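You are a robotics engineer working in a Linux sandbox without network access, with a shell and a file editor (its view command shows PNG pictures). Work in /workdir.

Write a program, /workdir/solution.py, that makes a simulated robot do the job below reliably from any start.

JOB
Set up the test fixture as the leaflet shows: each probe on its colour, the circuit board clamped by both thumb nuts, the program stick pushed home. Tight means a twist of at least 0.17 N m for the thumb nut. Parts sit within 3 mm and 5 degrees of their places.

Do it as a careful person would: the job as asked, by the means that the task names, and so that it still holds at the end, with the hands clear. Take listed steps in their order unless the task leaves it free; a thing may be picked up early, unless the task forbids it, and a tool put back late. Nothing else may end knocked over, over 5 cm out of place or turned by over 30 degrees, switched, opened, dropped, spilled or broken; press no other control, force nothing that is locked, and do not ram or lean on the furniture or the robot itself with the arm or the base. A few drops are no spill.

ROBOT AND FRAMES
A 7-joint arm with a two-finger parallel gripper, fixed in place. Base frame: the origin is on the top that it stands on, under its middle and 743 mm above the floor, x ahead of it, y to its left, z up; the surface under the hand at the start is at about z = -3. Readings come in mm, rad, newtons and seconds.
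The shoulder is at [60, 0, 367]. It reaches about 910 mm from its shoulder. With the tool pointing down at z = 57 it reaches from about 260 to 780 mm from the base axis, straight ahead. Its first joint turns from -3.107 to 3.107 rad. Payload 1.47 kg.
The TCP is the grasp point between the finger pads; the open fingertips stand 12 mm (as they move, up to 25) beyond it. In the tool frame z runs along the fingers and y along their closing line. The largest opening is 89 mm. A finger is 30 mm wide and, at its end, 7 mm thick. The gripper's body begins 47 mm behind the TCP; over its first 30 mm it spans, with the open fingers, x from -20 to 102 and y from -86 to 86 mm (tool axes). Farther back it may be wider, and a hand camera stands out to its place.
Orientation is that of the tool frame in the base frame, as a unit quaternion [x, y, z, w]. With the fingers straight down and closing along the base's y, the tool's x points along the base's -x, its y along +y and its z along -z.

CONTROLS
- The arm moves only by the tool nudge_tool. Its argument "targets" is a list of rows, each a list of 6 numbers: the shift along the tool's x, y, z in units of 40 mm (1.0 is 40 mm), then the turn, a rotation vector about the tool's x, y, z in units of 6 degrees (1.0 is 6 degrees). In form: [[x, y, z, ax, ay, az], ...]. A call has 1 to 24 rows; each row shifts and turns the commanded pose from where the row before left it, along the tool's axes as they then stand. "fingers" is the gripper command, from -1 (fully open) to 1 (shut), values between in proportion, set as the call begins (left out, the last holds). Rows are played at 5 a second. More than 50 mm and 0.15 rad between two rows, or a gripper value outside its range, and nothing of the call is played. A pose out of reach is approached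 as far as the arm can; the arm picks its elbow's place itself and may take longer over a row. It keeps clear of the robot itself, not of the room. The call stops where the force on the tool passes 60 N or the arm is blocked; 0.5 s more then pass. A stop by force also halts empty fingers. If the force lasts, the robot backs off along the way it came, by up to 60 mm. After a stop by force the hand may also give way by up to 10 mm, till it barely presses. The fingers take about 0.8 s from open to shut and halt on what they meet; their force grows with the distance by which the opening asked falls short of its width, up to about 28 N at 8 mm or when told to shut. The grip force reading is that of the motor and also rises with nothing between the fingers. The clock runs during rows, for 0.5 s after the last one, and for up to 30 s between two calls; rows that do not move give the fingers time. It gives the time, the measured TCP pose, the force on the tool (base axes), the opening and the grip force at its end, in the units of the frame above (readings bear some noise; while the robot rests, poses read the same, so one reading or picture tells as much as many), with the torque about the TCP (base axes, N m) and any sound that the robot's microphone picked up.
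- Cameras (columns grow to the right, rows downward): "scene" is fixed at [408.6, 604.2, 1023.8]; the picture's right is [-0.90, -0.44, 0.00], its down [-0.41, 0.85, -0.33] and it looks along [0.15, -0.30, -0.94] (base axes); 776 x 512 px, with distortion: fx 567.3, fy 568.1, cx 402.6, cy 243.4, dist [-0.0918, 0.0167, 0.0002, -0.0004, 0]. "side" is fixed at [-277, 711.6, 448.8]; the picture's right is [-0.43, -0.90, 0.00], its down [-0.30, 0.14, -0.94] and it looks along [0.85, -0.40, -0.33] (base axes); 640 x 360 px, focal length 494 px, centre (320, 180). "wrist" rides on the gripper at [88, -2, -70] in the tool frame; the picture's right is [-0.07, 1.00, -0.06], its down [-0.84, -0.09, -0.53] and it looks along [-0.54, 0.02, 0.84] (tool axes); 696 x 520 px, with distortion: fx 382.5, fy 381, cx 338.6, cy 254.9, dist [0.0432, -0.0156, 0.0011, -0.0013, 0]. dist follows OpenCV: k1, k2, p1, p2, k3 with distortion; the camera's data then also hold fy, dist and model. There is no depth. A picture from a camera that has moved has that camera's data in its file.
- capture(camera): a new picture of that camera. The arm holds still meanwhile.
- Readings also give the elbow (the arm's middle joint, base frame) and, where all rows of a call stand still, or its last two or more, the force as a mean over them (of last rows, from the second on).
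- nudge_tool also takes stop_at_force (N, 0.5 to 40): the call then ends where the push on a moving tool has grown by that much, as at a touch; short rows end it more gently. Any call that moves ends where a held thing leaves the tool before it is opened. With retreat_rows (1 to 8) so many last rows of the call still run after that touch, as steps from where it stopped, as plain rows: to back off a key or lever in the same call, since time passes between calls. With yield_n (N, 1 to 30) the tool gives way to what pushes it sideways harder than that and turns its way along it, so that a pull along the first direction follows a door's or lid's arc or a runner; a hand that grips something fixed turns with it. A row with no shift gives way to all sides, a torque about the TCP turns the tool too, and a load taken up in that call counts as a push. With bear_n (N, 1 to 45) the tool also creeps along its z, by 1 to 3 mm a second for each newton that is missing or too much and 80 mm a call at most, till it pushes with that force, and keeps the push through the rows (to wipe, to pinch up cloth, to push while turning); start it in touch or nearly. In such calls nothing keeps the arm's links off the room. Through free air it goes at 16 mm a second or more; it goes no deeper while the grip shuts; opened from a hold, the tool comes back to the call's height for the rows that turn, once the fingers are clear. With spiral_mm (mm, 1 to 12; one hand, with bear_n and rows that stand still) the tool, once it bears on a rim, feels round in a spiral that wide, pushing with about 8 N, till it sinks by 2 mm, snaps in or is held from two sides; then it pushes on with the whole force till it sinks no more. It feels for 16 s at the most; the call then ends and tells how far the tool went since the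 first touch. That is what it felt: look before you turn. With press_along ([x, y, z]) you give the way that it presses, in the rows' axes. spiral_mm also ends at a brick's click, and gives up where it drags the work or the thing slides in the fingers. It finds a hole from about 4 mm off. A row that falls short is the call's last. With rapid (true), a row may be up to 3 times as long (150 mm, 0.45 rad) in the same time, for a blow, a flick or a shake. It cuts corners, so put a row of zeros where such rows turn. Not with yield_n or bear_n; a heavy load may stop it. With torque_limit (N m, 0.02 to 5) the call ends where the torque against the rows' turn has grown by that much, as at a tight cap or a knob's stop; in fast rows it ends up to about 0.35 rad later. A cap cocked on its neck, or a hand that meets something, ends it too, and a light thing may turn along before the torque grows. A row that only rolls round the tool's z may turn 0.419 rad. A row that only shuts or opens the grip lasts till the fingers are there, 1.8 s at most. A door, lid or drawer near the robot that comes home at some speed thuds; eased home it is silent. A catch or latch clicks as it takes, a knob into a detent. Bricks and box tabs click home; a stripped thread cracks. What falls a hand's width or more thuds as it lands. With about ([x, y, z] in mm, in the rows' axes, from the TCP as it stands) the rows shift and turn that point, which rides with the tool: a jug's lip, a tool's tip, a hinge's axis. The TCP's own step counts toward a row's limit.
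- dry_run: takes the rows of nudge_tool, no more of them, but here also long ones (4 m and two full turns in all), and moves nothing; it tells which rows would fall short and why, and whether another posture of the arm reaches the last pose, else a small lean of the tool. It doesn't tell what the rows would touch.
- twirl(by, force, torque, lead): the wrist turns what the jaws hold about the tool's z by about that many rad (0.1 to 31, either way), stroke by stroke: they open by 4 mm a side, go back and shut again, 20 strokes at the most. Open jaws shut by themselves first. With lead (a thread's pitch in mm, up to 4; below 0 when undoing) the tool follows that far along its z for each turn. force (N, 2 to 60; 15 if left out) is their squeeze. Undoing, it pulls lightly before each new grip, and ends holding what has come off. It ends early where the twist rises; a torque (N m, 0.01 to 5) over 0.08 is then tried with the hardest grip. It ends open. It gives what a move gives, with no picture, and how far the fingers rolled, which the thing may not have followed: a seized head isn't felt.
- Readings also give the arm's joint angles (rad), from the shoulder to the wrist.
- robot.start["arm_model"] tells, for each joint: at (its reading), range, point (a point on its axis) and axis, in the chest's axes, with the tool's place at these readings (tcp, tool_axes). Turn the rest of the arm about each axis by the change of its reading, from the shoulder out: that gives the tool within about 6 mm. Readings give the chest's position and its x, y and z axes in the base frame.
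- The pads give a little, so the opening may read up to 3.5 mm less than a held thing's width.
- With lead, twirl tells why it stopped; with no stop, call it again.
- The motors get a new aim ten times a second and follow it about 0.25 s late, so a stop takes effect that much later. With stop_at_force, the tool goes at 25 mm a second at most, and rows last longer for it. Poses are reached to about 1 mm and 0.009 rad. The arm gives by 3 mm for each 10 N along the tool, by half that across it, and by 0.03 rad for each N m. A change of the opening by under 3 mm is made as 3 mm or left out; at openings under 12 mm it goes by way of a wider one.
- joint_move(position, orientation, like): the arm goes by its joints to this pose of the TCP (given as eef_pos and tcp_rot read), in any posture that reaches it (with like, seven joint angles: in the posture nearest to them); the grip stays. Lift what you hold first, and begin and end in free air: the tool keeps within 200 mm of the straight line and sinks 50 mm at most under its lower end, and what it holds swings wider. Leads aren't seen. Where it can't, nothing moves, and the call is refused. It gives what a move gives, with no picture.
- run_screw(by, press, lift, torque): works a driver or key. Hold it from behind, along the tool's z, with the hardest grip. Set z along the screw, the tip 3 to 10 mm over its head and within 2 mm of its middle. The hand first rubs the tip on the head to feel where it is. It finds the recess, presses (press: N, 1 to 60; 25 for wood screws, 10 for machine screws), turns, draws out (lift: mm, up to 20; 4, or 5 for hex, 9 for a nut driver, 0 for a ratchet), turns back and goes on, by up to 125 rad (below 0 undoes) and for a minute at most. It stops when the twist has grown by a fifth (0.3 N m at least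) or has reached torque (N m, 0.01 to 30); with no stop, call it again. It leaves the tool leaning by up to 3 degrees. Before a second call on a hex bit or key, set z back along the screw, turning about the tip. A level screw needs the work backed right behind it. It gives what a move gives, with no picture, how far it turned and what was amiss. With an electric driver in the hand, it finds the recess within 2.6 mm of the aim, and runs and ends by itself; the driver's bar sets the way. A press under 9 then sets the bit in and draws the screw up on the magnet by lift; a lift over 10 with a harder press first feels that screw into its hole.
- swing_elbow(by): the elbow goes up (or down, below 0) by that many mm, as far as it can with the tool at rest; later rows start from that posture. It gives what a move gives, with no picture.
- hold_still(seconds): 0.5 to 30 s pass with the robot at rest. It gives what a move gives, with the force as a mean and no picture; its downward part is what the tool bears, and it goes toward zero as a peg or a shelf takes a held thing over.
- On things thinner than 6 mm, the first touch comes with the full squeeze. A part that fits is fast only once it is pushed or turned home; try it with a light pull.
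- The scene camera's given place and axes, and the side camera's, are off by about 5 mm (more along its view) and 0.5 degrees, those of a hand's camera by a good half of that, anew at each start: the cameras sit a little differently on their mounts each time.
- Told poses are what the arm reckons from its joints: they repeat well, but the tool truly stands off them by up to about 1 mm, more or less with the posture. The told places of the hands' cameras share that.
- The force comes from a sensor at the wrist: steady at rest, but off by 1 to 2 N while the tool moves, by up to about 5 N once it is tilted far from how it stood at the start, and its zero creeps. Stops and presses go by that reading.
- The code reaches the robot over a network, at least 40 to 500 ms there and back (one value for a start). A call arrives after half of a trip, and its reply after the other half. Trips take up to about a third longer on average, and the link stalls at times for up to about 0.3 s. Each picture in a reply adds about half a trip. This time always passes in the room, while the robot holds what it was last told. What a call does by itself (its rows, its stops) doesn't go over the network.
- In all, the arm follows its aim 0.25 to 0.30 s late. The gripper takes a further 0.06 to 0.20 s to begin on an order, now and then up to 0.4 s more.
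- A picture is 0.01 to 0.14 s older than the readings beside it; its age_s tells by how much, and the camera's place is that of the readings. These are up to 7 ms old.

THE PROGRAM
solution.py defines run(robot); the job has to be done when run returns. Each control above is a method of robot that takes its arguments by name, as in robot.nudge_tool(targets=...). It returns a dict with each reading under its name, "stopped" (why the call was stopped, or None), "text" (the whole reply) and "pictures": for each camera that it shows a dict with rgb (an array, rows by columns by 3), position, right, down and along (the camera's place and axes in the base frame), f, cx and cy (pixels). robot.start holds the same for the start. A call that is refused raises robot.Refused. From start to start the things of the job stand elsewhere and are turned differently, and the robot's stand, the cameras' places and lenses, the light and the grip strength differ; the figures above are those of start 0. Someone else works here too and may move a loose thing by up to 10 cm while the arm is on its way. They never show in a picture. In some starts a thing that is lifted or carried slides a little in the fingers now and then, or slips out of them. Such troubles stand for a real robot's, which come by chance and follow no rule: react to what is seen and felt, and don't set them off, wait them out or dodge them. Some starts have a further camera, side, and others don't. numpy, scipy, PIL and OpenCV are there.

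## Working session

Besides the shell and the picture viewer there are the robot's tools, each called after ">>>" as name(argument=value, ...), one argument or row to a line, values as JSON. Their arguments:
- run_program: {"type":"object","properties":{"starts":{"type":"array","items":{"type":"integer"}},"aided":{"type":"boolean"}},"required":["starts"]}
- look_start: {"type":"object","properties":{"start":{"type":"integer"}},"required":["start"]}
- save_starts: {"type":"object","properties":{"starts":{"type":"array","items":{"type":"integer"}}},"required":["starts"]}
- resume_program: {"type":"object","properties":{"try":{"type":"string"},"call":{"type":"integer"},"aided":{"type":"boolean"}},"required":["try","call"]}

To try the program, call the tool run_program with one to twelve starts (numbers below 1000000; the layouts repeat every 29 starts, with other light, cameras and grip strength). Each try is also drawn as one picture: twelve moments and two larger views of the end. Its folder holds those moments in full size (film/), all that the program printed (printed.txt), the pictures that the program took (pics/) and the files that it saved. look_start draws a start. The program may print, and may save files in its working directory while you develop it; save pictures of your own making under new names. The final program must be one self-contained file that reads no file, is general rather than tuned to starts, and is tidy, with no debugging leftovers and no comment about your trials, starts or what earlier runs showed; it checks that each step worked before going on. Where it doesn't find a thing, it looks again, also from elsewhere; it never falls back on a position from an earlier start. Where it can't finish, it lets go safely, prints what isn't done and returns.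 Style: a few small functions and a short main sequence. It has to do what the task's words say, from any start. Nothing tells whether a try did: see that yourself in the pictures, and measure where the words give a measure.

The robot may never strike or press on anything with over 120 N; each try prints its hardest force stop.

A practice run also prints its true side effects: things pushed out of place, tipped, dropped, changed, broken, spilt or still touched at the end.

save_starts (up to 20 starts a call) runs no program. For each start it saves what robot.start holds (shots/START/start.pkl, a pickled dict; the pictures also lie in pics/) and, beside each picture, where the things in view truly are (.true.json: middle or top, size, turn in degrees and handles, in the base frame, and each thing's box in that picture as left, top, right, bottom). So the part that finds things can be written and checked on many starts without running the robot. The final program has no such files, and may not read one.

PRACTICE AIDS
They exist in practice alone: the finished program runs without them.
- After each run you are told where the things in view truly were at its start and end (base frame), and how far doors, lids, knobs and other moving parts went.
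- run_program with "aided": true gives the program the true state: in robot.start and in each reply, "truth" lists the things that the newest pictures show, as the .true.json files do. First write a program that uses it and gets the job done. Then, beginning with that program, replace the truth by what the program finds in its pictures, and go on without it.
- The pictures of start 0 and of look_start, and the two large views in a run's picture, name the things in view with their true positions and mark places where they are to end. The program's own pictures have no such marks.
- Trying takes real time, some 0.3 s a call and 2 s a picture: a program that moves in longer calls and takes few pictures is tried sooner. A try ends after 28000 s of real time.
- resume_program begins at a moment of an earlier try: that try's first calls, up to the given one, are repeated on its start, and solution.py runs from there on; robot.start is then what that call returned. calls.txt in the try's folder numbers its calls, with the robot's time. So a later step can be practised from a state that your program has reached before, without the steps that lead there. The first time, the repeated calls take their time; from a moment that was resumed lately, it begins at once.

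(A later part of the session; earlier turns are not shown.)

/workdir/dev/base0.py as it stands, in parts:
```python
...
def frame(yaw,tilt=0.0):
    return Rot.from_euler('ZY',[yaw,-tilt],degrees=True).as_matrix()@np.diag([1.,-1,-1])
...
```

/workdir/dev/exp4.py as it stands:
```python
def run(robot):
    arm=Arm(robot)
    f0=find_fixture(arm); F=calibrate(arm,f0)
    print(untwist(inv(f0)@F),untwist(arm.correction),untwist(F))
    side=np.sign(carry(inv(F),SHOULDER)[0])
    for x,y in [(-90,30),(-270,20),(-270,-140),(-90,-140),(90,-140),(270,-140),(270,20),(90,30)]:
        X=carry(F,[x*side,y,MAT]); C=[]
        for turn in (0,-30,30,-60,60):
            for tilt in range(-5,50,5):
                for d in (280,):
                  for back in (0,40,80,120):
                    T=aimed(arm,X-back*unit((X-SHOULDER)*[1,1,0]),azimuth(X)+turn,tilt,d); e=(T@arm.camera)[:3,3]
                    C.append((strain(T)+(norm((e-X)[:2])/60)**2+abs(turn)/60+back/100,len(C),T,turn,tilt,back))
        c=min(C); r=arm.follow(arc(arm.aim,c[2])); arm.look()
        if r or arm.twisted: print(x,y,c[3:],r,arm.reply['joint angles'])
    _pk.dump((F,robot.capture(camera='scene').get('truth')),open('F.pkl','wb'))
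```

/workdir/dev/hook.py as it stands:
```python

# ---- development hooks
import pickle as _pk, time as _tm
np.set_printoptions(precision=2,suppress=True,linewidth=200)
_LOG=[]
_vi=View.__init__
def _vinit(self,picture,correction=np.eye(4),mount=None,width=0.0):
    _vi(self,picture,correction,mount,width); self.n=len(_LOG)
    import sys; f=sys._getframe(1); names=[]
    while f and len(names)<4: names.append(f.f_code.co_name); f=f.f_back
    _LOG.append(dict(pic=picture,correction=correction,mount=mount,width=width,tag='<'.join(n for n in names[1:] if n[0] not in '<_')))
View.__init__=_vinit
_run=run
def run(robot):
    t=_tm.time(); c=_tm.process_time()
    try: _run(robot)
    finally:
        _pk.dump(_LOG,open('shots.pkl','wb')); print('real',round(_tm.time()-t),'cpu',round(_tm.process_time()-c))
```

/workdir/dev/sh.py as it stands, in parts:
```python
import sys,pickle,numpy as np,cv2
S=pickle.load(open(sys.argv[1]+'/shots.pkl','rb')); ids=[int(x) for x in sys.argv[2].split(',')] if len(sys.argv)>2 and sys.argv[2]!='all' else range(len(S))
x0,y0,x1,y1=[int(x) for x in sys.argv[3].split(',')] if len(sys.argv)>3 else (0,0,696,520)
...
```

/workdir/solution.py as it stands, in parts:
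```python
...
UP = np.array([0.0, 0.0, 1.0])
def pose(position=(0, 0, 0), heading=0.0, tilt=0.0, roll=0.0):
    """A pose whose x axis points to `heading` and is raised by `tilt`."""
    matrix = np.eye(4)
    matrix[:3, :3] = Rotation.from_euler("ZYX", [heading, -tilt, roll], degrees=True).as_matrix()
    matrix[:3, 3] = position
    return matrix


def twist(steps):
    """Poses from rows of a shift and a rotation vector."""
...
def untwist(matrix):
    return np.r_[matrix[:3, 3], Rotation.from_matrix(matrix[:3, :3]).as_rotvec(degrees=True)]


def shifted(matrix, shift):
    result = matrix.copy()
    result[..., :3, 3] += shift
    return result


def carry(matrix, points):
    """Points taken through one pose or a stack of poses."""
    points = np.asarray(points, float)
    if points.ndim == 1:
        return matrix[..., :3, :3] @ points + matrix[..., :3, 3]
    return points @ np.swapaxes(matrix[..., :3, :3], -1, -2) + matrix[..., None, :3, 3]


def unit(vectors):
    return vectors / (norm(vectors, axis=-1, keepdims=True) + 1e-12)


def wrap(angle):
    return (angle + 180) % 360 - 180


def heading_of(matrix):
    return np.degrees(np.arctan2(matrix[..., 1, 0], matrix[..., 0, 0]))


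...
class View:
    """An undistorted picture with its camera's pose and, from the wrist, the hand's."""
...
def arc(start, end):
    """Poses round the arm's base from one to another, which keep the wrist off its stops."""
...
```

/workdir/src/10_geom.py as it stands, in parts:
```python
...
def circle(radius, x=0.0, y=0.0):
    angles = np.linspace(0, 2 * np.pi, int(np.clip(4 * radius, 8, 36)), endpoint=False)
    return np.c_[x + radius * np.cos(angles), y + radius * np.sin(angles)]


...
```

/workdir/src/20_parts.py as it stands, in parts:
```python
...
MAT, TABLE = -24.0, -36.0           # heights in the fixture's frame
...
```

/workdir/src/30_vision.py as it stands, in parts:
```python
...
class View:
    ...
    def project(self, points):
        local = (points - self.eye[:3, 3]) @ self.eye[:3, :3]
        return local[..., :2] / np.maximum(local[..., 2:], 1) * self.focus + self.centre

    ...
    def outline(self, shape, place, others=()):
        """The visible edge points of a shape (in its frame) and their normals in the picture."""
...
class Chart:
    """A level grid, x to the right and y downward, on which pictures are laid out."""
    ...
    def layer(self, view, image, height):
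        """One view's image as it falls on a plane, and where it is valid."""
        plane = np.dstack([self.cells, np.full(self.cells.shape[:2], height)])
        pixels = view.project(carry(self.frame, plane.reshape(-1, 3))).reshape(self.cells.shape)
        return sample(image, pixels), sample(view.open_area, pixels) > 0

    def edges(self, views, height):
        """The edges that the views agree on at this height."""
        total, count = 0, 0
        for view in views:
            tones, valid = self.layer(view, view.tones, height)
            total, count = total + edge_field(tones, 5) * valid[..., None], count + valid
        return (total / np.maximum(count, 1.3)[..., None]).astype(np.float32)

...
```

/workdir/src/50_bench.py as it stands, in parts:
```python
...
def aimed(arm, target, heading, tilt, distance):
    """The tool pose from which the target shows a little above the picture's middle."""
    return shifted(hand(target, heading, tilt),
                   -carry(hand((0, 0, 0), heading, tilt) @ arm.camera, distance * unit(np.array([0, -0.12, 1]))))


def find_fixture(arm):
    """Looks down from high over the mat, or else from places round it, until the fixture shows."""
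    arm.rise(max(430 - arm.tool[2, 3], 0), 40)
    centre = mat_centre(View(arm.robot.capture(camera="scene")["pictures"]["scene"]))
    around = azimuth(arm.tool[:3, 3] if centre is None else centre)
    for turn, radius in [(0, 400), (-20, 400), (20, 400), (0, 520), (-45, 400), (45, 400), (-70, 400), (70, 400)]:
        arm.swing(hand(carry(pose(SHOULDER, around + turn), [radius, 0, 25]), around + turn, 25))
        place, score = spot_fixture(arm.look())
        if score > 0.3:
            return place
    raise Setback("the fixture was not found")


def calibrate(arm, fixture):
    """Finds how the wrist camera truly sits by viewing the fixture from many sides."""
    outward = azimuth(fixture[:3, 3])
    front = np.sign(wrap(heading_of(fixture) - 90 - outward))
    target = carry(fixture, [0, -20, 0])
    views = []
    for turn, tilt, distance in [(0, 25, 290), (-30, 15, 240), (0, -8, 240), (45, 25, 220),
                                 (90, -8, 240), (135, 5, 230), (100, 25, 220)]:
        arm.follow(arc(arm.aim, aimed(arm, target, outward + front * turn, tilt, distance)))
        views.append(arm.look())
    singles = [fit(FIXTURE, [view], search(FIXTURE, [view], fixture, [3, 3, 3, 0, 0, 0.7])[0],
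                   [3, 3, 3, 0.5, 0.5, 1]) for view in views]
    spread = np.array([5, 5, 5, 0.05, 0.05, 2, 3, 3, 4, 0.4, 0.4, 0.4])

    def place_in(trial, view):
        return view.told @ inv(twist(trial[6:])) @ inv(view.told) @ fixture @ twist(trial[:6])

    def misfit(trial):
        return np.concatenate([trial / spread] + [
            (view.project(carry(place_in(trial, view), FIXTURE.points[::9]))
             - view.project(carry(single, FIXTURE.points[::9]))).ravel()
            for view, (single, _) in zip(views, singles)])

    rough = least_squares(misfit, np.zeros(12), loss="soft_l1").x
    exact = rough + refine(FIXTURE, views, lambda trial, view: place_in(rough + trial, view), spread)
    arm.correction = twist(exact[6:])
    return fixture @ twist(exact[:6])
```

```bash
cd /workdir; cat > src/40_arm.py <<'E'
# ---------------------------------------------------------------- the arm

SHOULDER = np.array([60.0, 0.0, 367.0])
OPEN = 88.8
ROW_UNITS = np.array([40, 40, 40, 6, 6, 6])


class Setback(Exception):
    """A step did not work out and has to be taken again."""


def azimuth(points):
    return np.degrees(np.arctan2(points[..., 1], points[..., 0] - SHOULDER[0]))


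def hand(position, heading, tilt=0.0):
    """A pose of the tool: fingers down, its camera toward `heading`, fingertips leaning that way."""
    return pose(position, heading, tilt, 180)


def polar(tool):
    """Radius, azimuth, height, heading relative to the azimuth, tilt and roll of a tool pose."""
    at = tool[:3, 3]
    heading, pitch, roll = Rotation.from_matrix(tool[:3, :3] * [1, -1, -1]).as_euler("ZYX", degrees=True)
    return np.array([norm((at - SHOULDER)[:2]), azimuth(at), at[2], wrap(heading - azimuth(at)), -pitch, roll])


def stations(start, end):
    """A few poses round the arm's base from one to another, which keep the wrist off its stops."""
    first, change = polar(start), polar(end) - polar(start)
    count = 1 + int(max(norm(change[[0, 2]]) / 200, abs(change[3]) / 120, abs(change[4]) / 60))
    return [pose(carry(pose([SHOULDER[0], 0, z], around), [radius, 0, 0]), around + heading, tilt, 180 + roll)
            for radius, around, z, heading, tilt, roll in np.linspace(first, first + change, count + 1)[1:]]


def line(start, end, step):
    change = untwist(inv(start) @ end)
    count = 1 + int(max(norm(change[:3]) / step, norm(change[3:]) / 7))
    return list(start @ twist(np.outer(np.arange(1, count + 1) / count, change)))


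def strain(tools):
    """A rough cost that rises toward the limits of the arm's reach and joints, infinite beyond."""
    along = tools[..., :3, 2]
    flange = tools[..., :3, 3] - 247 * along
    outward = unit((flange - SHOULDER) * [1, 1, 0])
    wrist = flange - 76 * unit(outward - (outward * along).sum(-1, keepdims=True) * along)
    span, radius = norm(wrist - SHOULDER, axis=-1), norm((flange - SHOULDER)[..., :2], axis=-1)
    turned = np.abs(wrap(heading_of(tools) - azimuth(flange)))
    cost = (np.maximum(span - 615, 0) / 15) ** 2 + (np.maximum(215 - radius, 0) / 30) ** 2
    cost = cost + (np.maximum(turned - 135, 0) / 20) ** 2 + 4 * np.cross(outward, along)[..., 2] ** 2
    return np.where((span > 655) | (radius < 140), np.inf, cost)


class Chain:
    """The arm's kinematics, with joint angles in radians."""

    def __init__(self, start):
        model = start["arm_model"]
        self.at, self.axes, self.points = (np.array(model[key]) for key in ("at", "axis", "point"))
        self.limits = (np.array(model["range"]) + [0.03, -0.03]).T
        self.chest, self.home = pose(start["chest position"]), pose(model["tcp"])
        self.chest[:3, :3], self.home[:3, :3] = np.transpose(start["chest axes"]), np.transpose(model["tool_axes"])

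    def forward(self, joints):
        """The tool's pose and the joints' places, for one posture or a stack of them."""
        turns = (np.asarray(joints) - self.at)[..., None] * self.axes
        moves = np.tile(np.eye(4), turns.shape[:-1] + (1, 1))
        moves[..., :3, :3] = Rotation.from_rotvec(turns.reshape(-1, 3)).as_matrix().reshape(turns.shape + (3,))
        moves[..., :3, 3] = self.points - (moves[..., :3, :3] @ self.points[..., None])[..., 0]
        total, places = self.chest, []
        for index, point in enumerate(self.points):
            total = total @ moves[..., index, :, :]
            places.append(carry(total, point))
        return total @ self.home, np.stack(places, -2)

    def solve(self, target, near=None):
        """The posture for a pose with the elbow up (or else near a given one), or None."""
        _, around, _, turned, tilt, _ = np.radians(polar(target))
        liked = np.array([around, 0.4, 0, 2.2, 0, 0.5 - tilt, -turned]) if near is None else np.array(near)
        weights = np.array([0.02, 0.02, 1.5, 0.02, 0.7, 0.02, 0.02]) if near is None else np.ones(7)

        def misfit(joints):
            error = inv(target) @ self.forward(joints)[0]
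            turn = Rotation.from_matrix(error[..., :3, :3]).as_rotvec()
            return np.concatenate([error[..., :3, 3], 300 * turn, weights * (joints - liked)], -1)

        found = least_squares(misfit, np.clip(liked, *(self.limits + [[0.01], [-0.01]])),
                              lambda joints: (misfit(joints + 1e-5 * np.eye(7)) - misfit(joints)).T / 1e-5,
                              bounds=self.limits, max_nfev=80, ftol=1e-4)
        return found.x if norm(found.fun[:6]) < 0.5 and abs(found.x[2]) < 1.1 else None


class Arm:
    """Moves the tool to poses in the base frame and takes its pictures."""

    def __init__(self, robot):
        self.robot, self.chain = robot, Chain(robot.start)
        self.read(robot.start)
        self.aim = self.tool
        self.correction = np.eye(4)
        self.mounts = [inv(self.tool) @ View(robot.start["pictures"]["wrist"]).told]
        self.mount = self.mounts[0]

    def read(self, reply):
        self.reply = reply
        self.tool = twist(np.r_[reply["eef_pos"], Rotation.from_quat(reply["tcp_rot"]).as_rotvec(degrees=True)])
        self.joints, self.width = np.array(reply["joint angles"]), reply["width"]
        self.force = np.array(reply.get("mean force", reply["wrist_force"]))
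        return reply["stopped"]

    @property
    def camera(self):
        """The wrist camera's true pose in the tool's frame."""
        return self.mount @ self.correction

    def look(self):
        self.read(self.robot.hold_still(seconds=0.5))
        picture = self.robot.capture(camera="wrist")["pictures"]["wrist"]
        view = View(picture, self.correction, self.mount, self.width)
        if len(self.mounts) < 20:
            self.mounts.append(inv(self.tool) @ view.told)
            self.mount = self.mount @ twist(np.median([untwist(inv(self.mount) @ m) for m in self.mounts], 0))
        return view

    def rows(self, path):
        return [(untwist(inv(a) @ b) / ROW_UNITS).round(6).tolist() for a, b in zip([self.aim] + path, path)]

    def follow(self, path, **options):
        """Plays a path and keeps track of the commanded pose; returns why it stopped, if it did."""
        for first in range(0, len(path), 24):
            piece = path[first:first + 24]
            stopped = self.read(self.robot.nudge_tool(targets=self.rows(piece), **options))
            error = untwist(inv(piece[-1]) @ self.tool)
            if stopped or "bear_n" in options or norm(error) > 3.5:
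                self.aim = self.tool
                return stopped or "fell short"
            self.aim = piece[-1] @ twist(0.25 * error)
        return None

    def go(self, target, step=30.0, **options):
        return self.follow(line(self.aim, target, step), **options)

    def rise(self, height, step=20.0, **options):
        return self.go(shifted(self.aim, height * UP), step, **options)

    def open_to(self, width):
        command = float(np.clip(1 - 2 * width / OPEN, -1, 1))
        self.read(self.robot.nudge_tool(targets=[[0.0] * 6], fingers=command))

    def reaches(self, target):
        return "fall short" not in self.robot.dry_run(targets=self.rows(line(self.aim, target, 40)[:24]))["text"]

    def swing(self, target, joints):
        """Goes by the joints to a pose in free air; returns why it stopped, if it did."""
        try:
            stopped = self.read(self.robot.joint_move(
                position=target[:3, 3].tolist(), like=joints.tolist(),
                orientation=Rotation.from_matrix(target[:3, :3]).as_quat().tolist()))
        except self.robot.Refused as refusal:
            return str(refusal)
        self.aim = self.tool
        return stopped


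E
python3 - <<'E'
s=open('/workdir/src/50_bench.py').read()
s=s.replace("""        arm.swing(hand(carry(pose(SHOULDER, around + turn), [radius, 0, 25]), around + turn, 25))
""","""        above = hand(carry(pose(SHOULDER, around + turn), [radius, 0, 25]), around + turn, 25)
        arm.swing(above, arm.chain.solve(above))
""")
s=s.replace("""        arm.follow(arc(arm.aim, aimed(arm, target, outward + front * turn, tilt, distance)))
""","""        tool = aimed(arm, target, outward + front * turn, tilt, distance)
        print(arm.swing(tool, arm.chain.solve(tool)), arm.joints, arm.joints-arm.chain.solve(tool), untwist(inv(tool)@arm.tool))
""")
open('/workdir/src/50_bench.py','w').write(s)
s=open('/workdir/dev/exp4.py').read()
s=s.replace("c=min(C); r=arm.follow(arc(arm.aim,c[2])); arm.look()","c=next(c for c in sorted(C) if arm.chain.solve(c[2]) is not None); r=[arm.swing(t,arm.chain.solve(t)) for t in stations(arm.tool,c[2])]; arm.look()")
s=s.replace("if r or arm.twisted:","if any(r) or abs(arm.joints[2])>.6:")
s=s.replace("    _pk.dump","""    for k in range(3):
        T=hand([480+k*17,100,150],0,0); arm.swing(T,arm.chain.solve(T)); e=arm.tool[:3,3]-T[:3,3]; E=[]
        for i in range(6):
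            arm.read(robot.nudge_tool(targets=[[.0825,.0825,.0825,0,0,0]])); E.append(arm.tool[:3,3]-carry(T,np.ones(3)*3.3*(i+1)))
        print('after swing',e,np.mean(E,0),np.std(E,0))
    _pk.dump""")
open('/workdir/dev/exp4.py','w').write(s)
E
cat src/[1-5]*.py dev/exp4.py dev/hook.py > solution.py
```

```text
(no output)
```

>>> run_program(
  starts=[9],
  aided=true,
)

```text
start 9: the program ran to its end; ended at 79 s after 72 calls; force stops 0; side effects: none; picture: runs/008_start9/film.png
truly, at the start (base frame, mm): red probe middle [393.0, -131.0, 29.0], turned -105.0 degrees; yellow probe middle [368.0, -233.0, 29.0], turned -12.0 degrees; blue probe middle [424.0, -97.0, 29.0], turned -125.0 degrees; blue probe middle [399.0, -199.0, 29.0], turned 58.0 degrees; red probe middle [430.0, -165.0, 29.0], turned -173.0 degrees; yellow probe middle [479.0, -116.0, 28.0], turned 47.0 degrees; locating pin middle [362.0, -165.0, 33.0], turned 0.0 degrees; locating pin middle [331.0, -199.0, 33.0], turned -121.0 degrees; spacer sleeve middle [619.0, 88.0, 18.0], turned -43.0 degrees; spacer sleeve middle [444.0, 266.0, 8.0], turned 40.0 degrees; carrier plate middle [283.0, -55.0, 26.0], turned 16.0 degrees; circuit board middle [575.0, 292.0, 30.0], turned -92.0 degrees; clamp bridge middle [660.0, 239.0, 24.0], turned -117.0 degrees; thumb nut middle [637.0, 29.0, 19.0], turned 143.0 degrees; thumb nut middle [671.0, 152.0, 19.0], turned -10.0 degrees; program stick middle [730.0, 143.0, 17.0], turned -60.0 degrees
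truly, at the end (base frame, mm): red probe middle [393.0, -131.0, 29.0], turned -105.0 degrees; yellow probe middle [368.0, -233.0, 29.0], turned -12.0 degrees; blue probe middle [424.0, -97.0, 29.0], turned -125.0 degrees; blue probe middle [399.0, -199.0, 29.0], turned 58.0 degrees; red probe middle [430.0, -165.0, 29.0], turned -173.0 degrees; yellow probe middle [479.0, -116.0, 28.0], turned 47.0 degrees; locating pin middle [362.0, -165.0, 33.0], turned 0.0 degrees; locating pin middle [331.0, -199.0, 33.0], turned -121.0 degrees; spacer sleeve middle [619.0, 88.0, 18.0], turned -43.0 degrees; spacer sleeve middle [444.0, 266.0, 8.0], turned 40.0 degrees; carrier plate middle [283.0, -55.0, 26.0], turned 16.0 degrees; circuit board middle [575.0, 292.0, 30.0], turned -92.0 degrees; clamp bridge middle [660.0, 239.0, 24.0], turned -117.0 degrees; thumb nut middle [637.0, 29.0, 19.0], turned 143.0 degrees; thumb nut middle [671.0, 152.0, 19.0], turned -10.0 degrees; program stick middle [730.0, 143.0, 17.0], turned -60.0 degrees
None [ 0.26 -0.34  0.03  2.9   0.05  0.15 -0.04] [-0.02  0.    0.03  0.    0.05 -0.   -0.04] [-0.13  0.43  0.45  0.15 -0.02  0.02]
None [ 0.3  -0.08 -0.07  2.68  0.41  0.34 -0.94] [ 0.05 -0.   -0.05  0.   -0.01 -0.01  0.01] [ 0.4   0.53  0.17 -0.14  0.05  0.17]
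None [ 0.26  0.28  0.01  2.13 -0.01  0.87  0.  ] [-0.01  0.    0.01  0.   -0.   -0.    0.  ] [ 0.04 -0.13  0.37 -0.04  0.    0.09]
None [ 0.48  0.03 -0.1   2.64 -1.07  0.38  1.87] [ 0.1  0.  -0.1 -0.   0.  -0.  -0. ] [-0.16 -0.67  0.28  0.09 -0.06 -0.15]
None [0.07 0.15 0.01 2.35 0.22 0.69 1.21] [-0.   -0.    0.    0.    0.01 -0.   -0.  ] [-0.02  0.28  0.31  0.16 -0.17  0.18]
None [ 0.27  0.13 -0.05  2.37 -0.09  0.7   2.38] [ 0.04  0.   -0.04  0.    0.01 -0.   -0.  ] [ 0.06  0.49  0.28 -0.13 -0.03  0.19]
None [ 0.53  0.29 -0.04  2.22 -0.52  0.88  2.34] [ 0. -0. -0. -0.  0.  0.  0.] [ 0.84 -0.3  -0.13  0.    0.03  0.2 ]
[-2.75  2.48  3.58 -0.04  0.15  0.15] [-1.16  4.6  -1.89  0.12  0.15 -0.17] [444.61 109.26  36.54   0.03   0.18  47.71]
after swing [ 0.3  0.8 -0.1] [-0.02  0.15 -0.17] [0.4  0.28 0.26]
after swing [ 0.2 -0.4 -0.3] [-0.07  0.   -0.15] [0.26 0.23 0.45]
after swing [ 0.  -0.6  0.4] [ 0.13  0.07 -0.17] [0.2  0.22 0.15]
real 63 cpu 3
```

```bash
cd /workdir; sed -i 's/^        self.aim = self.tool\n        return stopped//' src/40_arm.py; python3 - <<'E'
s=open('/workdir/src/40_arm.py').read()
s=s.replace("""            return str(refusal)
        self.aim = self.tool
""","""            return str(refusal)
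        self.aim = target if norm(untwist(inv(target) @ self.tool)) < 2.5 and not stopped else self.tool
""")
open('/workdir/src/40_arm.py','w').write(s)
E
cat > dev/env.py <<'E'
import glob,pickle,sys,time
for f in sorted(glob.glob('/workdir/src/*.py')): exec(compile(open(f).read(),f,'exec'))
np.set_printoptions(precision=2,suppress=True,linewidth=200)
def load(run,last=True):
    run=glob.glob(f'/workdir/runs/{run}')[0]
    L=pickle.load(open(run+'/shots.pkl','rb'))
    class Lazy:
        def __len__(s): return len(L)
        def __getitem__(s,i):
            if isinstance(i,slice): return [s[k] for k in range(len(L))[i]]
            d=L[i]; W=[x for x in L if x['mount'] is not None][-1]
            v=View(d['pic'],W['correction'] if d['mount'] is not None else np.eye(4),W['mount'] if d['mount'] is not None else None,d['width']); v.tag=d['tag']; v.n=i; v.log=d; return v
    z=Lazy(); z.L=L; z.dir=run; return z
def draw(view,items,k=1,box=None,gamma=1):
    im=view.rgb
    x0,y0=0,0
    if box is not None:
        c=view.project(items[0][1][:3,3]) if np.isscalar(box) else None
        x0,y0,x1,y1=(int(np.clip(c[0]-box,0,696-2*box)),int(np.clip(c[1]-box,0,520-2*box)),0,0) if c is not None else box
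        if c is not None: x1,y1=x0+2*box,y0+2*box
        im=im[y0:y1,x0:x1]
    im=cv2.resize((255*(im/255)**gamma).astype(np.uint8),None,fx=k,fy=k,interpolation=cv2.INTER_CUBIC)
    for sh,T in items:
        p,n=view.outline(sh,T)
        if len(p):
            for q in (view.project(carry(T,p))-[x0,y0]+.5)*k-.5: cv2.circle(im,(int(round(q[0])),int(round(q[1]))),1 if k>1.5 else 0,(255,0,255),-1)
    return im
def tile(ims,w=1400,out='/workdir/tmp/a.png',labels=None):
    ims=[np.ascontiguousarray(i) for i in ims]
    if labels:
        for i,l in zip(ims,labels): cv2.putText(i,str(l),(3,13),0,.42,(0,0,0),3); cv2.putText(i,str(l),(3,13),0,.42,(255,255,0))
    c=min(len(ims),max(1,w//ims[0].shape[1]))
    while len(ims)%c: ims.append(0*ims[0])
    cv2.imwrite(out,np.vstack([np.hstack(ims[i:i+c]) for i in range(0,len(ims),c)])[...,::-1])
E
cat > tmp/t.py <<'E'
exec(open('dev/env.py').read())
ims=[]
for r in ('008_start9','007_start5'):
    V=load(r); F,T=pickle.load(open(V.dir+'/F.pkl','rb')); S=V[-8:]
    ch=Chart(F,(-400,-270),(400,220))
    Ls=[ch.layer(v,v.rgb,MAT+12) for v in S]
    st=np.array([np.where(m[...,None],l,np.nan) for l,m in Ls]); med=np.nan_to_num(np.nanmedian(st,0)).astype(np.uint8)
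    e=np.clip(norm(ch.edges(S,MAT+14),axis=2)*400,0,255).astype(np.uint8)
    ims+=[cv2.resize(x[::-1],(700,429),interpolation=cv2.INTER_AREA) for x in (med,np.dstack([e,e,e]))]
W=[cv2.resize(cv2.imread(f'shots/{s}/pics/000_wrist.png')[...,::-1],(140,107),interpolation=cv2.INTER_AREA) for s in range(40)]
A=np.vstack([np.hstack(ims[:2]),np.hstack(ims[2:])]+[np.hstack(W[i:i+10]) for i in range(0,40,10)])
tile([A])
E
python3 tmp/t.py 2>&1 | grep -v Warn
```

```text
  st=np.array([np.where(m[...,None],l,np.nan) for l,m in Ls]); med=np.nan_to_num(np.nanmedian(st,0)).astype(np.uint8)
```

View /workdir/tmp/a.png

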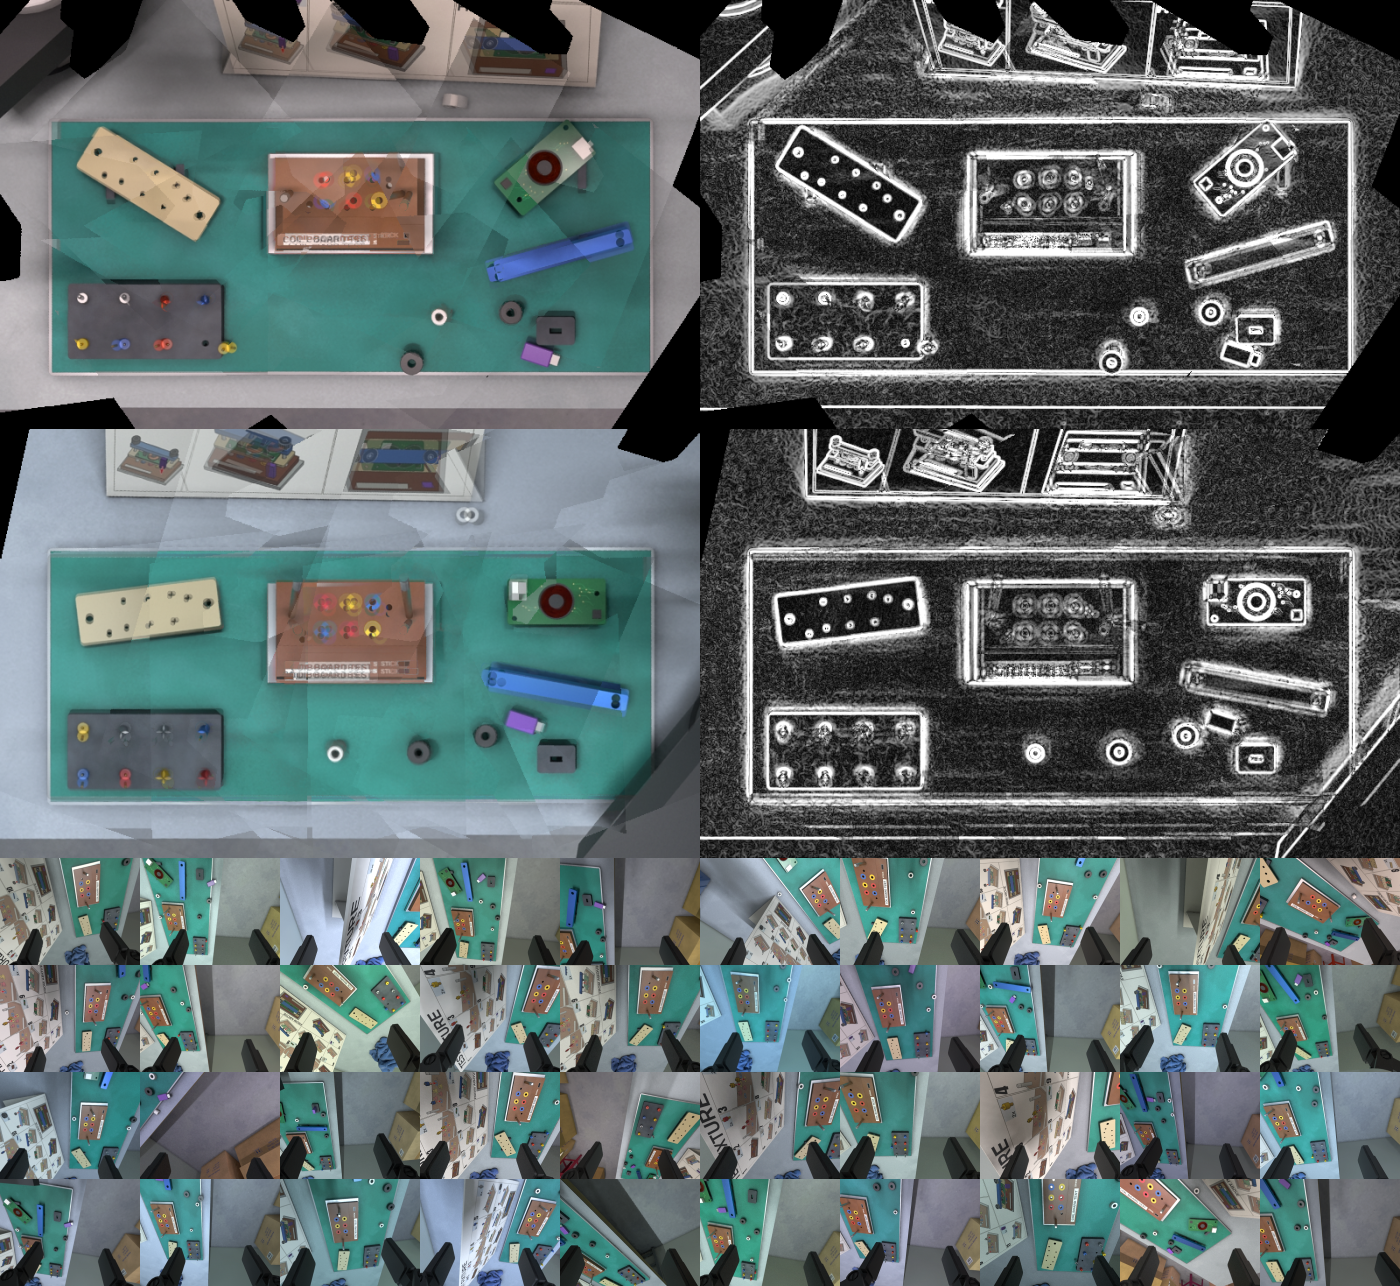

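```bash
cd /workdir && ls . src dev runs && cat src/10_geom.py src/20_parts.py
```

```text
.:
dev
pics
runs
shots
solution.py
src
start0
tmp

dev:
base0.py
env.py
exp3.py
exp4.py
hook.py
lay.py
m2.py
m3.py
m4.py
meas.py
mont.py
sh.py

runs:
003_start3
004_start3
005_start3
006_start3
007_start5
007_start9
008_start9

src:
10_geom.py
20_parts.py
30_vision.py
40_arm.py
50_bench.py
"""Sets up the coil board test fixture in the order of its leaflet.

Lengths are mm, angles degrees unless named otherwise, and poses 4 x 4 matrices.
The fixture's frame lies on its top between the studs: x to the right, y away from its label.
"""
import itertools
from dataclasses import dataclass, field
from functools import cached_property

import cv2
import numpy as np
from numpy.linalg import inv, norm
from scipy import ndimage
from scipy.optimize import least_squares
from scipy.spatial.transform import Rotation

# ---------------------------------------------------------------- geometry

UP = np.array([0.0, 0.0, 1.0])


def pose(position=(0, 0, 0), heading=0.0, tilt=0.0, roll=0.0):
    """A pose whose x axis points to `heading` and is raised by `tilt`."""
    matrix = np.eye(4)
    matrix[:3, :3] = Rotation.from_euler("ZYX", [heading, -tilt, roll], degrees=True).as_matrix()
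    matrix[:3, 3] = position
    return matrix


def twist(steps):
    """Poses from rows of a shift and a rotation vector."""
    steps = np.asarray(steps, float)
    matrix = np.tile(np.eye(4), steps.shape[:-1] + (1, 1))
    matrix[..., :3, :3] = Rotation.from_rotvec(steps[..., 3:], degrees=True).as_matrix()
    matrix[..., :3, 3] = steps[..., :3]
    return matrix


def untwist(matrix):
    return np.r_[matrix[:3, 3], Rotation.from_matrix(matrix[:3, :3]).as_rotvec(degrees=True)]


def shifted(matrix, shift):
    result = matrix.copy()
    result[..., :3, 3] += shift
    return result


def carry(matrix, points):
    """Points taken through one pose or a stack of poses."""
    points = np.asarray(points, float)
    if points.ndim == 1:
        return matrix[..., :3, :3] @ points + matrix[..., :3, 3]
    return points @ np.swapaxes(matrix[..., :3, :3], -1, -2) + matrix[..., None, :3, 3]


def unit(vectors):
    return vectors / (norm(vectors, axis=-1, keepdims=True) + 1e-12)


def wrap(angle):
    return (angle + 180) % 360 - 180


def heading_of(matrix):
    return np.degrees(np.arctan2(matrix[..., 1, 0], matrix[..., 0, 0]))


def lean_of(matrix):
    """The angle between a pose's z axis and the vertical."""
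    return np.degrees(np.arccos(np.clip(matrix[..., 2, 2], -1, 1)))


def circle(radius, x=0.0, y=0.0):
    angles = np.linspace(0, 2 * np.pi, int(np.clip(4 * radius, 8, 36)), endpoint=False)
    return np.c_[x + radius * np.cos(angles), y + radius * np.sin(angles)]


def rectangle(length, width, x=0.0, y=0.0):
    return np.array([[1, 1], [-1, 1], [-1, -1], [1, -1]]) * [length / 2, width / 2] + [x, y]


def rim(outline, z):
    """Points along a circle or rectangle at height z, with their tangents."""
    following = np.roll(outline, -1, 0)
    if len(outline) > 4:
        points, tangents = outline, following - np.roll(outline, 1, 0)
    else:
        sides = [(a, b - a, int(2 * norm(b - a) ** 0.5)) for a, b in zip(outline, following)]
        points = np.vstack([a + np.linspace(0.08, 0.92, n)[:, None] * d for a, d, n in sides])
        tangents = np.vstack([np.tile(d, (n, 1)) for _, d, n in sides])
    return np.c_[points, np.full(len(points), z)], np.c_[unit(tangents), np.zeros(len(points))]


class Solid:
    """A convex outline drawn up from one height to another."""

    def __init__(self, outline, low, high):
        self.outline, self.low, self.high = outline, low, high
        along = unit(np.roll(outline, -1, 0) - outline)
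        outward = np.c_[along[:, 1], -along[:, 0]]
        self.normals = np.vstack([np.c_[outward, np.zeros(len(outward))], UP, -UP])
        self.offsets = np.r_[(outward * outline).sum(1), high, -low]
        self.corners = np.vstack([np.c_[outline, np.full(len(outline), z)] for z in (low, high)])

    def hides(self, points, eye, grow=-0.15):
        """Which of the lines from the points to the eye pass through this solid."""
        room = self.offsets + grow - points @ self.normals.T
        rate = (eye - points) @ self.normals.T + 1e-9
        enter = np.where(rate < 0, room / rate, 0).max(1)
        leave = np.where(rate > 0, room / rate, 1).min(1)
        return enter < leave

    def flanks(self, eye):
        """Points on the upright edges, which for a cylinder depend on the eye."""
        feet = self.outline
        if len(feet) > 4:
            centre = feet.mean(0)
            radius, toward = norm(feet[0] - centre), eye[:2] - centre
            near = min(radius / (norm(toward) + 1e-9), 1)
            across = unit(toward[::-1] * [1, -1]) * np.sqrt(1 - near ** 2)
            feet = centre + radius * (near * unit(toward) + np.array([across, -across]))
        heights = np.linspace(self.low, self.high, 2 + int(2 * (self.high - self.low) ** 0.5))[1:-1]
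        points = np.array([[*foot, z] for foot in feet for z in heights])
        return points, np.tile(UP, (len(points), 1))

    def skin(self, spacing):
        """Points on the side walls, about `spacing` apart."""
        ring = np.vstack([np.linspace(a, b, int(np.ceil(norm(b - a) / spacing)), endpoint=False)
                          for a, b in zip(self.outline, np.roll(self.outline, -1, 0))])
        heights = np.linspace(self.low, self.high, 2 + int((self.high - self.low) / spacing))
        return np.vstack([np.c_[ring, np.full(len(ring), z)] for z in heights])


class Shape:
    """Solids, and marks (outline, height, +1 if facing up or -1) such as the rims of holes."""

    def __init__(self, solids, marks=()):
        self.solids = solids
        loops = [(s.outline, z, 0) for s in solids for z in (s.low, s.high)] + list(marks)
        rims = [rim(outline, z) for outline, z, _ in loops]
        self.points, self.tangents = (np.vstack(side) for side in zip(*rims))
        self.facing = np.concatenate([np.full(len(r[0]), loop[2]) for r, loop in zip(rims, loops)])

    def edges(self, eye):
        """The edge points and tangents that show from the eye, in the shape's frame."""
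        front = self.facing * (eye[2] - self.points[:, 2]) >= 0
        pieces = [(self.points[front], self.tangents[front])] + [s.flanks(eye) for s in self.solids]
        points, tangents = (np.vstack(side) for side in zip(*pieces))
        shown = norm(np.cross(tangents, unit(eye - points)), axis=1) > 0.3
        for solid in self.solids:
            shown &= ~solid.hides(points, eye)
        return points[shown], tangents[shown]


def holes(circles, low, high):
    return [(outline, z, side) for outline in circles for z, side in ((low, -1), (high, 1))]


# ---------------------------------------------------------------- the kit

MAT, TABLE = -24.0, -36.0           # heights in the fixture's frame
MAT_OUTLINE = rectangle(700, 300, 0, -60)
RACK = MAT + 14
STUDS, STUD_TOP = [(-68, 0), (68, 0)], 57.0
RINGS = [(x, y) for y in (15, -15) for x in (-28, 0, 28)]
PIN_HOLES = [(-48, -19), (46, 9)]
SOCKET = (62, -53)

FIXTURE = Shape(
    [Solid(rectangle(170, 106, 0, -13.7), -16, 0), Solid(rectangle(190, 116, 0, -13.7), MAT, -16)]
    + [Solid(circle(4, *stud), 0, STUD_TOP) for stud in STUDS],
    [(outline, 0, 1) for outline in [circle(8.85, *ring) for ring in RINGS]
     + [rectangle(100, 12, -25, -56.7), rectangle(14.6, 7.1, *SOCKET)]])
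PROBE = Shape([Solid(circle(5.95), 0, 11.5), Solid(circle(3), -12, 0), Solid(circle(1.5), 11.5, 18)])
PIN = Shape([Solid(circle(5.95), 0, 11.5), Solid(circle(3), -12, 0), Solid(circle(2.4), 11.5, 24.5)])
SLEEVE = Shape([Solid(circle(9), 0, 14)], holes([circle(4.55)], 0, 14))
NUT = Shape([Solid(circle(12.8), 0, 15)], holes([circle(4.3)], 0, 15))
STICK = Shape([Solid(rectangle(12, 20), 0, 33), Solid(rectangle(4.5, 12), -10, 0)])
PLATE = Shape([Solid(rectangle(162, 56), 0, 5)],
              holes([circle(4.55, *at) for at in STUDS] + [circle(3.05, *at) for at in PIN_HOLES]
                    + [circle(2.85, *at) for at in RINGS], 0, 5))
BOARD = Shape([Solid(rectangle(112, 52), 0, 1.6), Solid(rectangle(16, 20, -46, 13), 1.6, 12.6)],
              holes([circle(2.95, *at) for at in PIN_HOLES], 0, 1.6)
              + [(circle(20.5), 2.2, 1), (circle(18.4), 3.1, 1), (circle(8.5), 3.1, 1),
                 (rectangle(10, 10, 46, -14.5), 2.8, 1)])
BRIDGE = Shape([Solid(rectangle(162, 24), 16, 26)]
               + [Solid(rectangle(10, 18, x), 0, 16) for x in (-30, 30)],
               holes([circle(4.55, *at) for at in STUDS], 16, 26))
```

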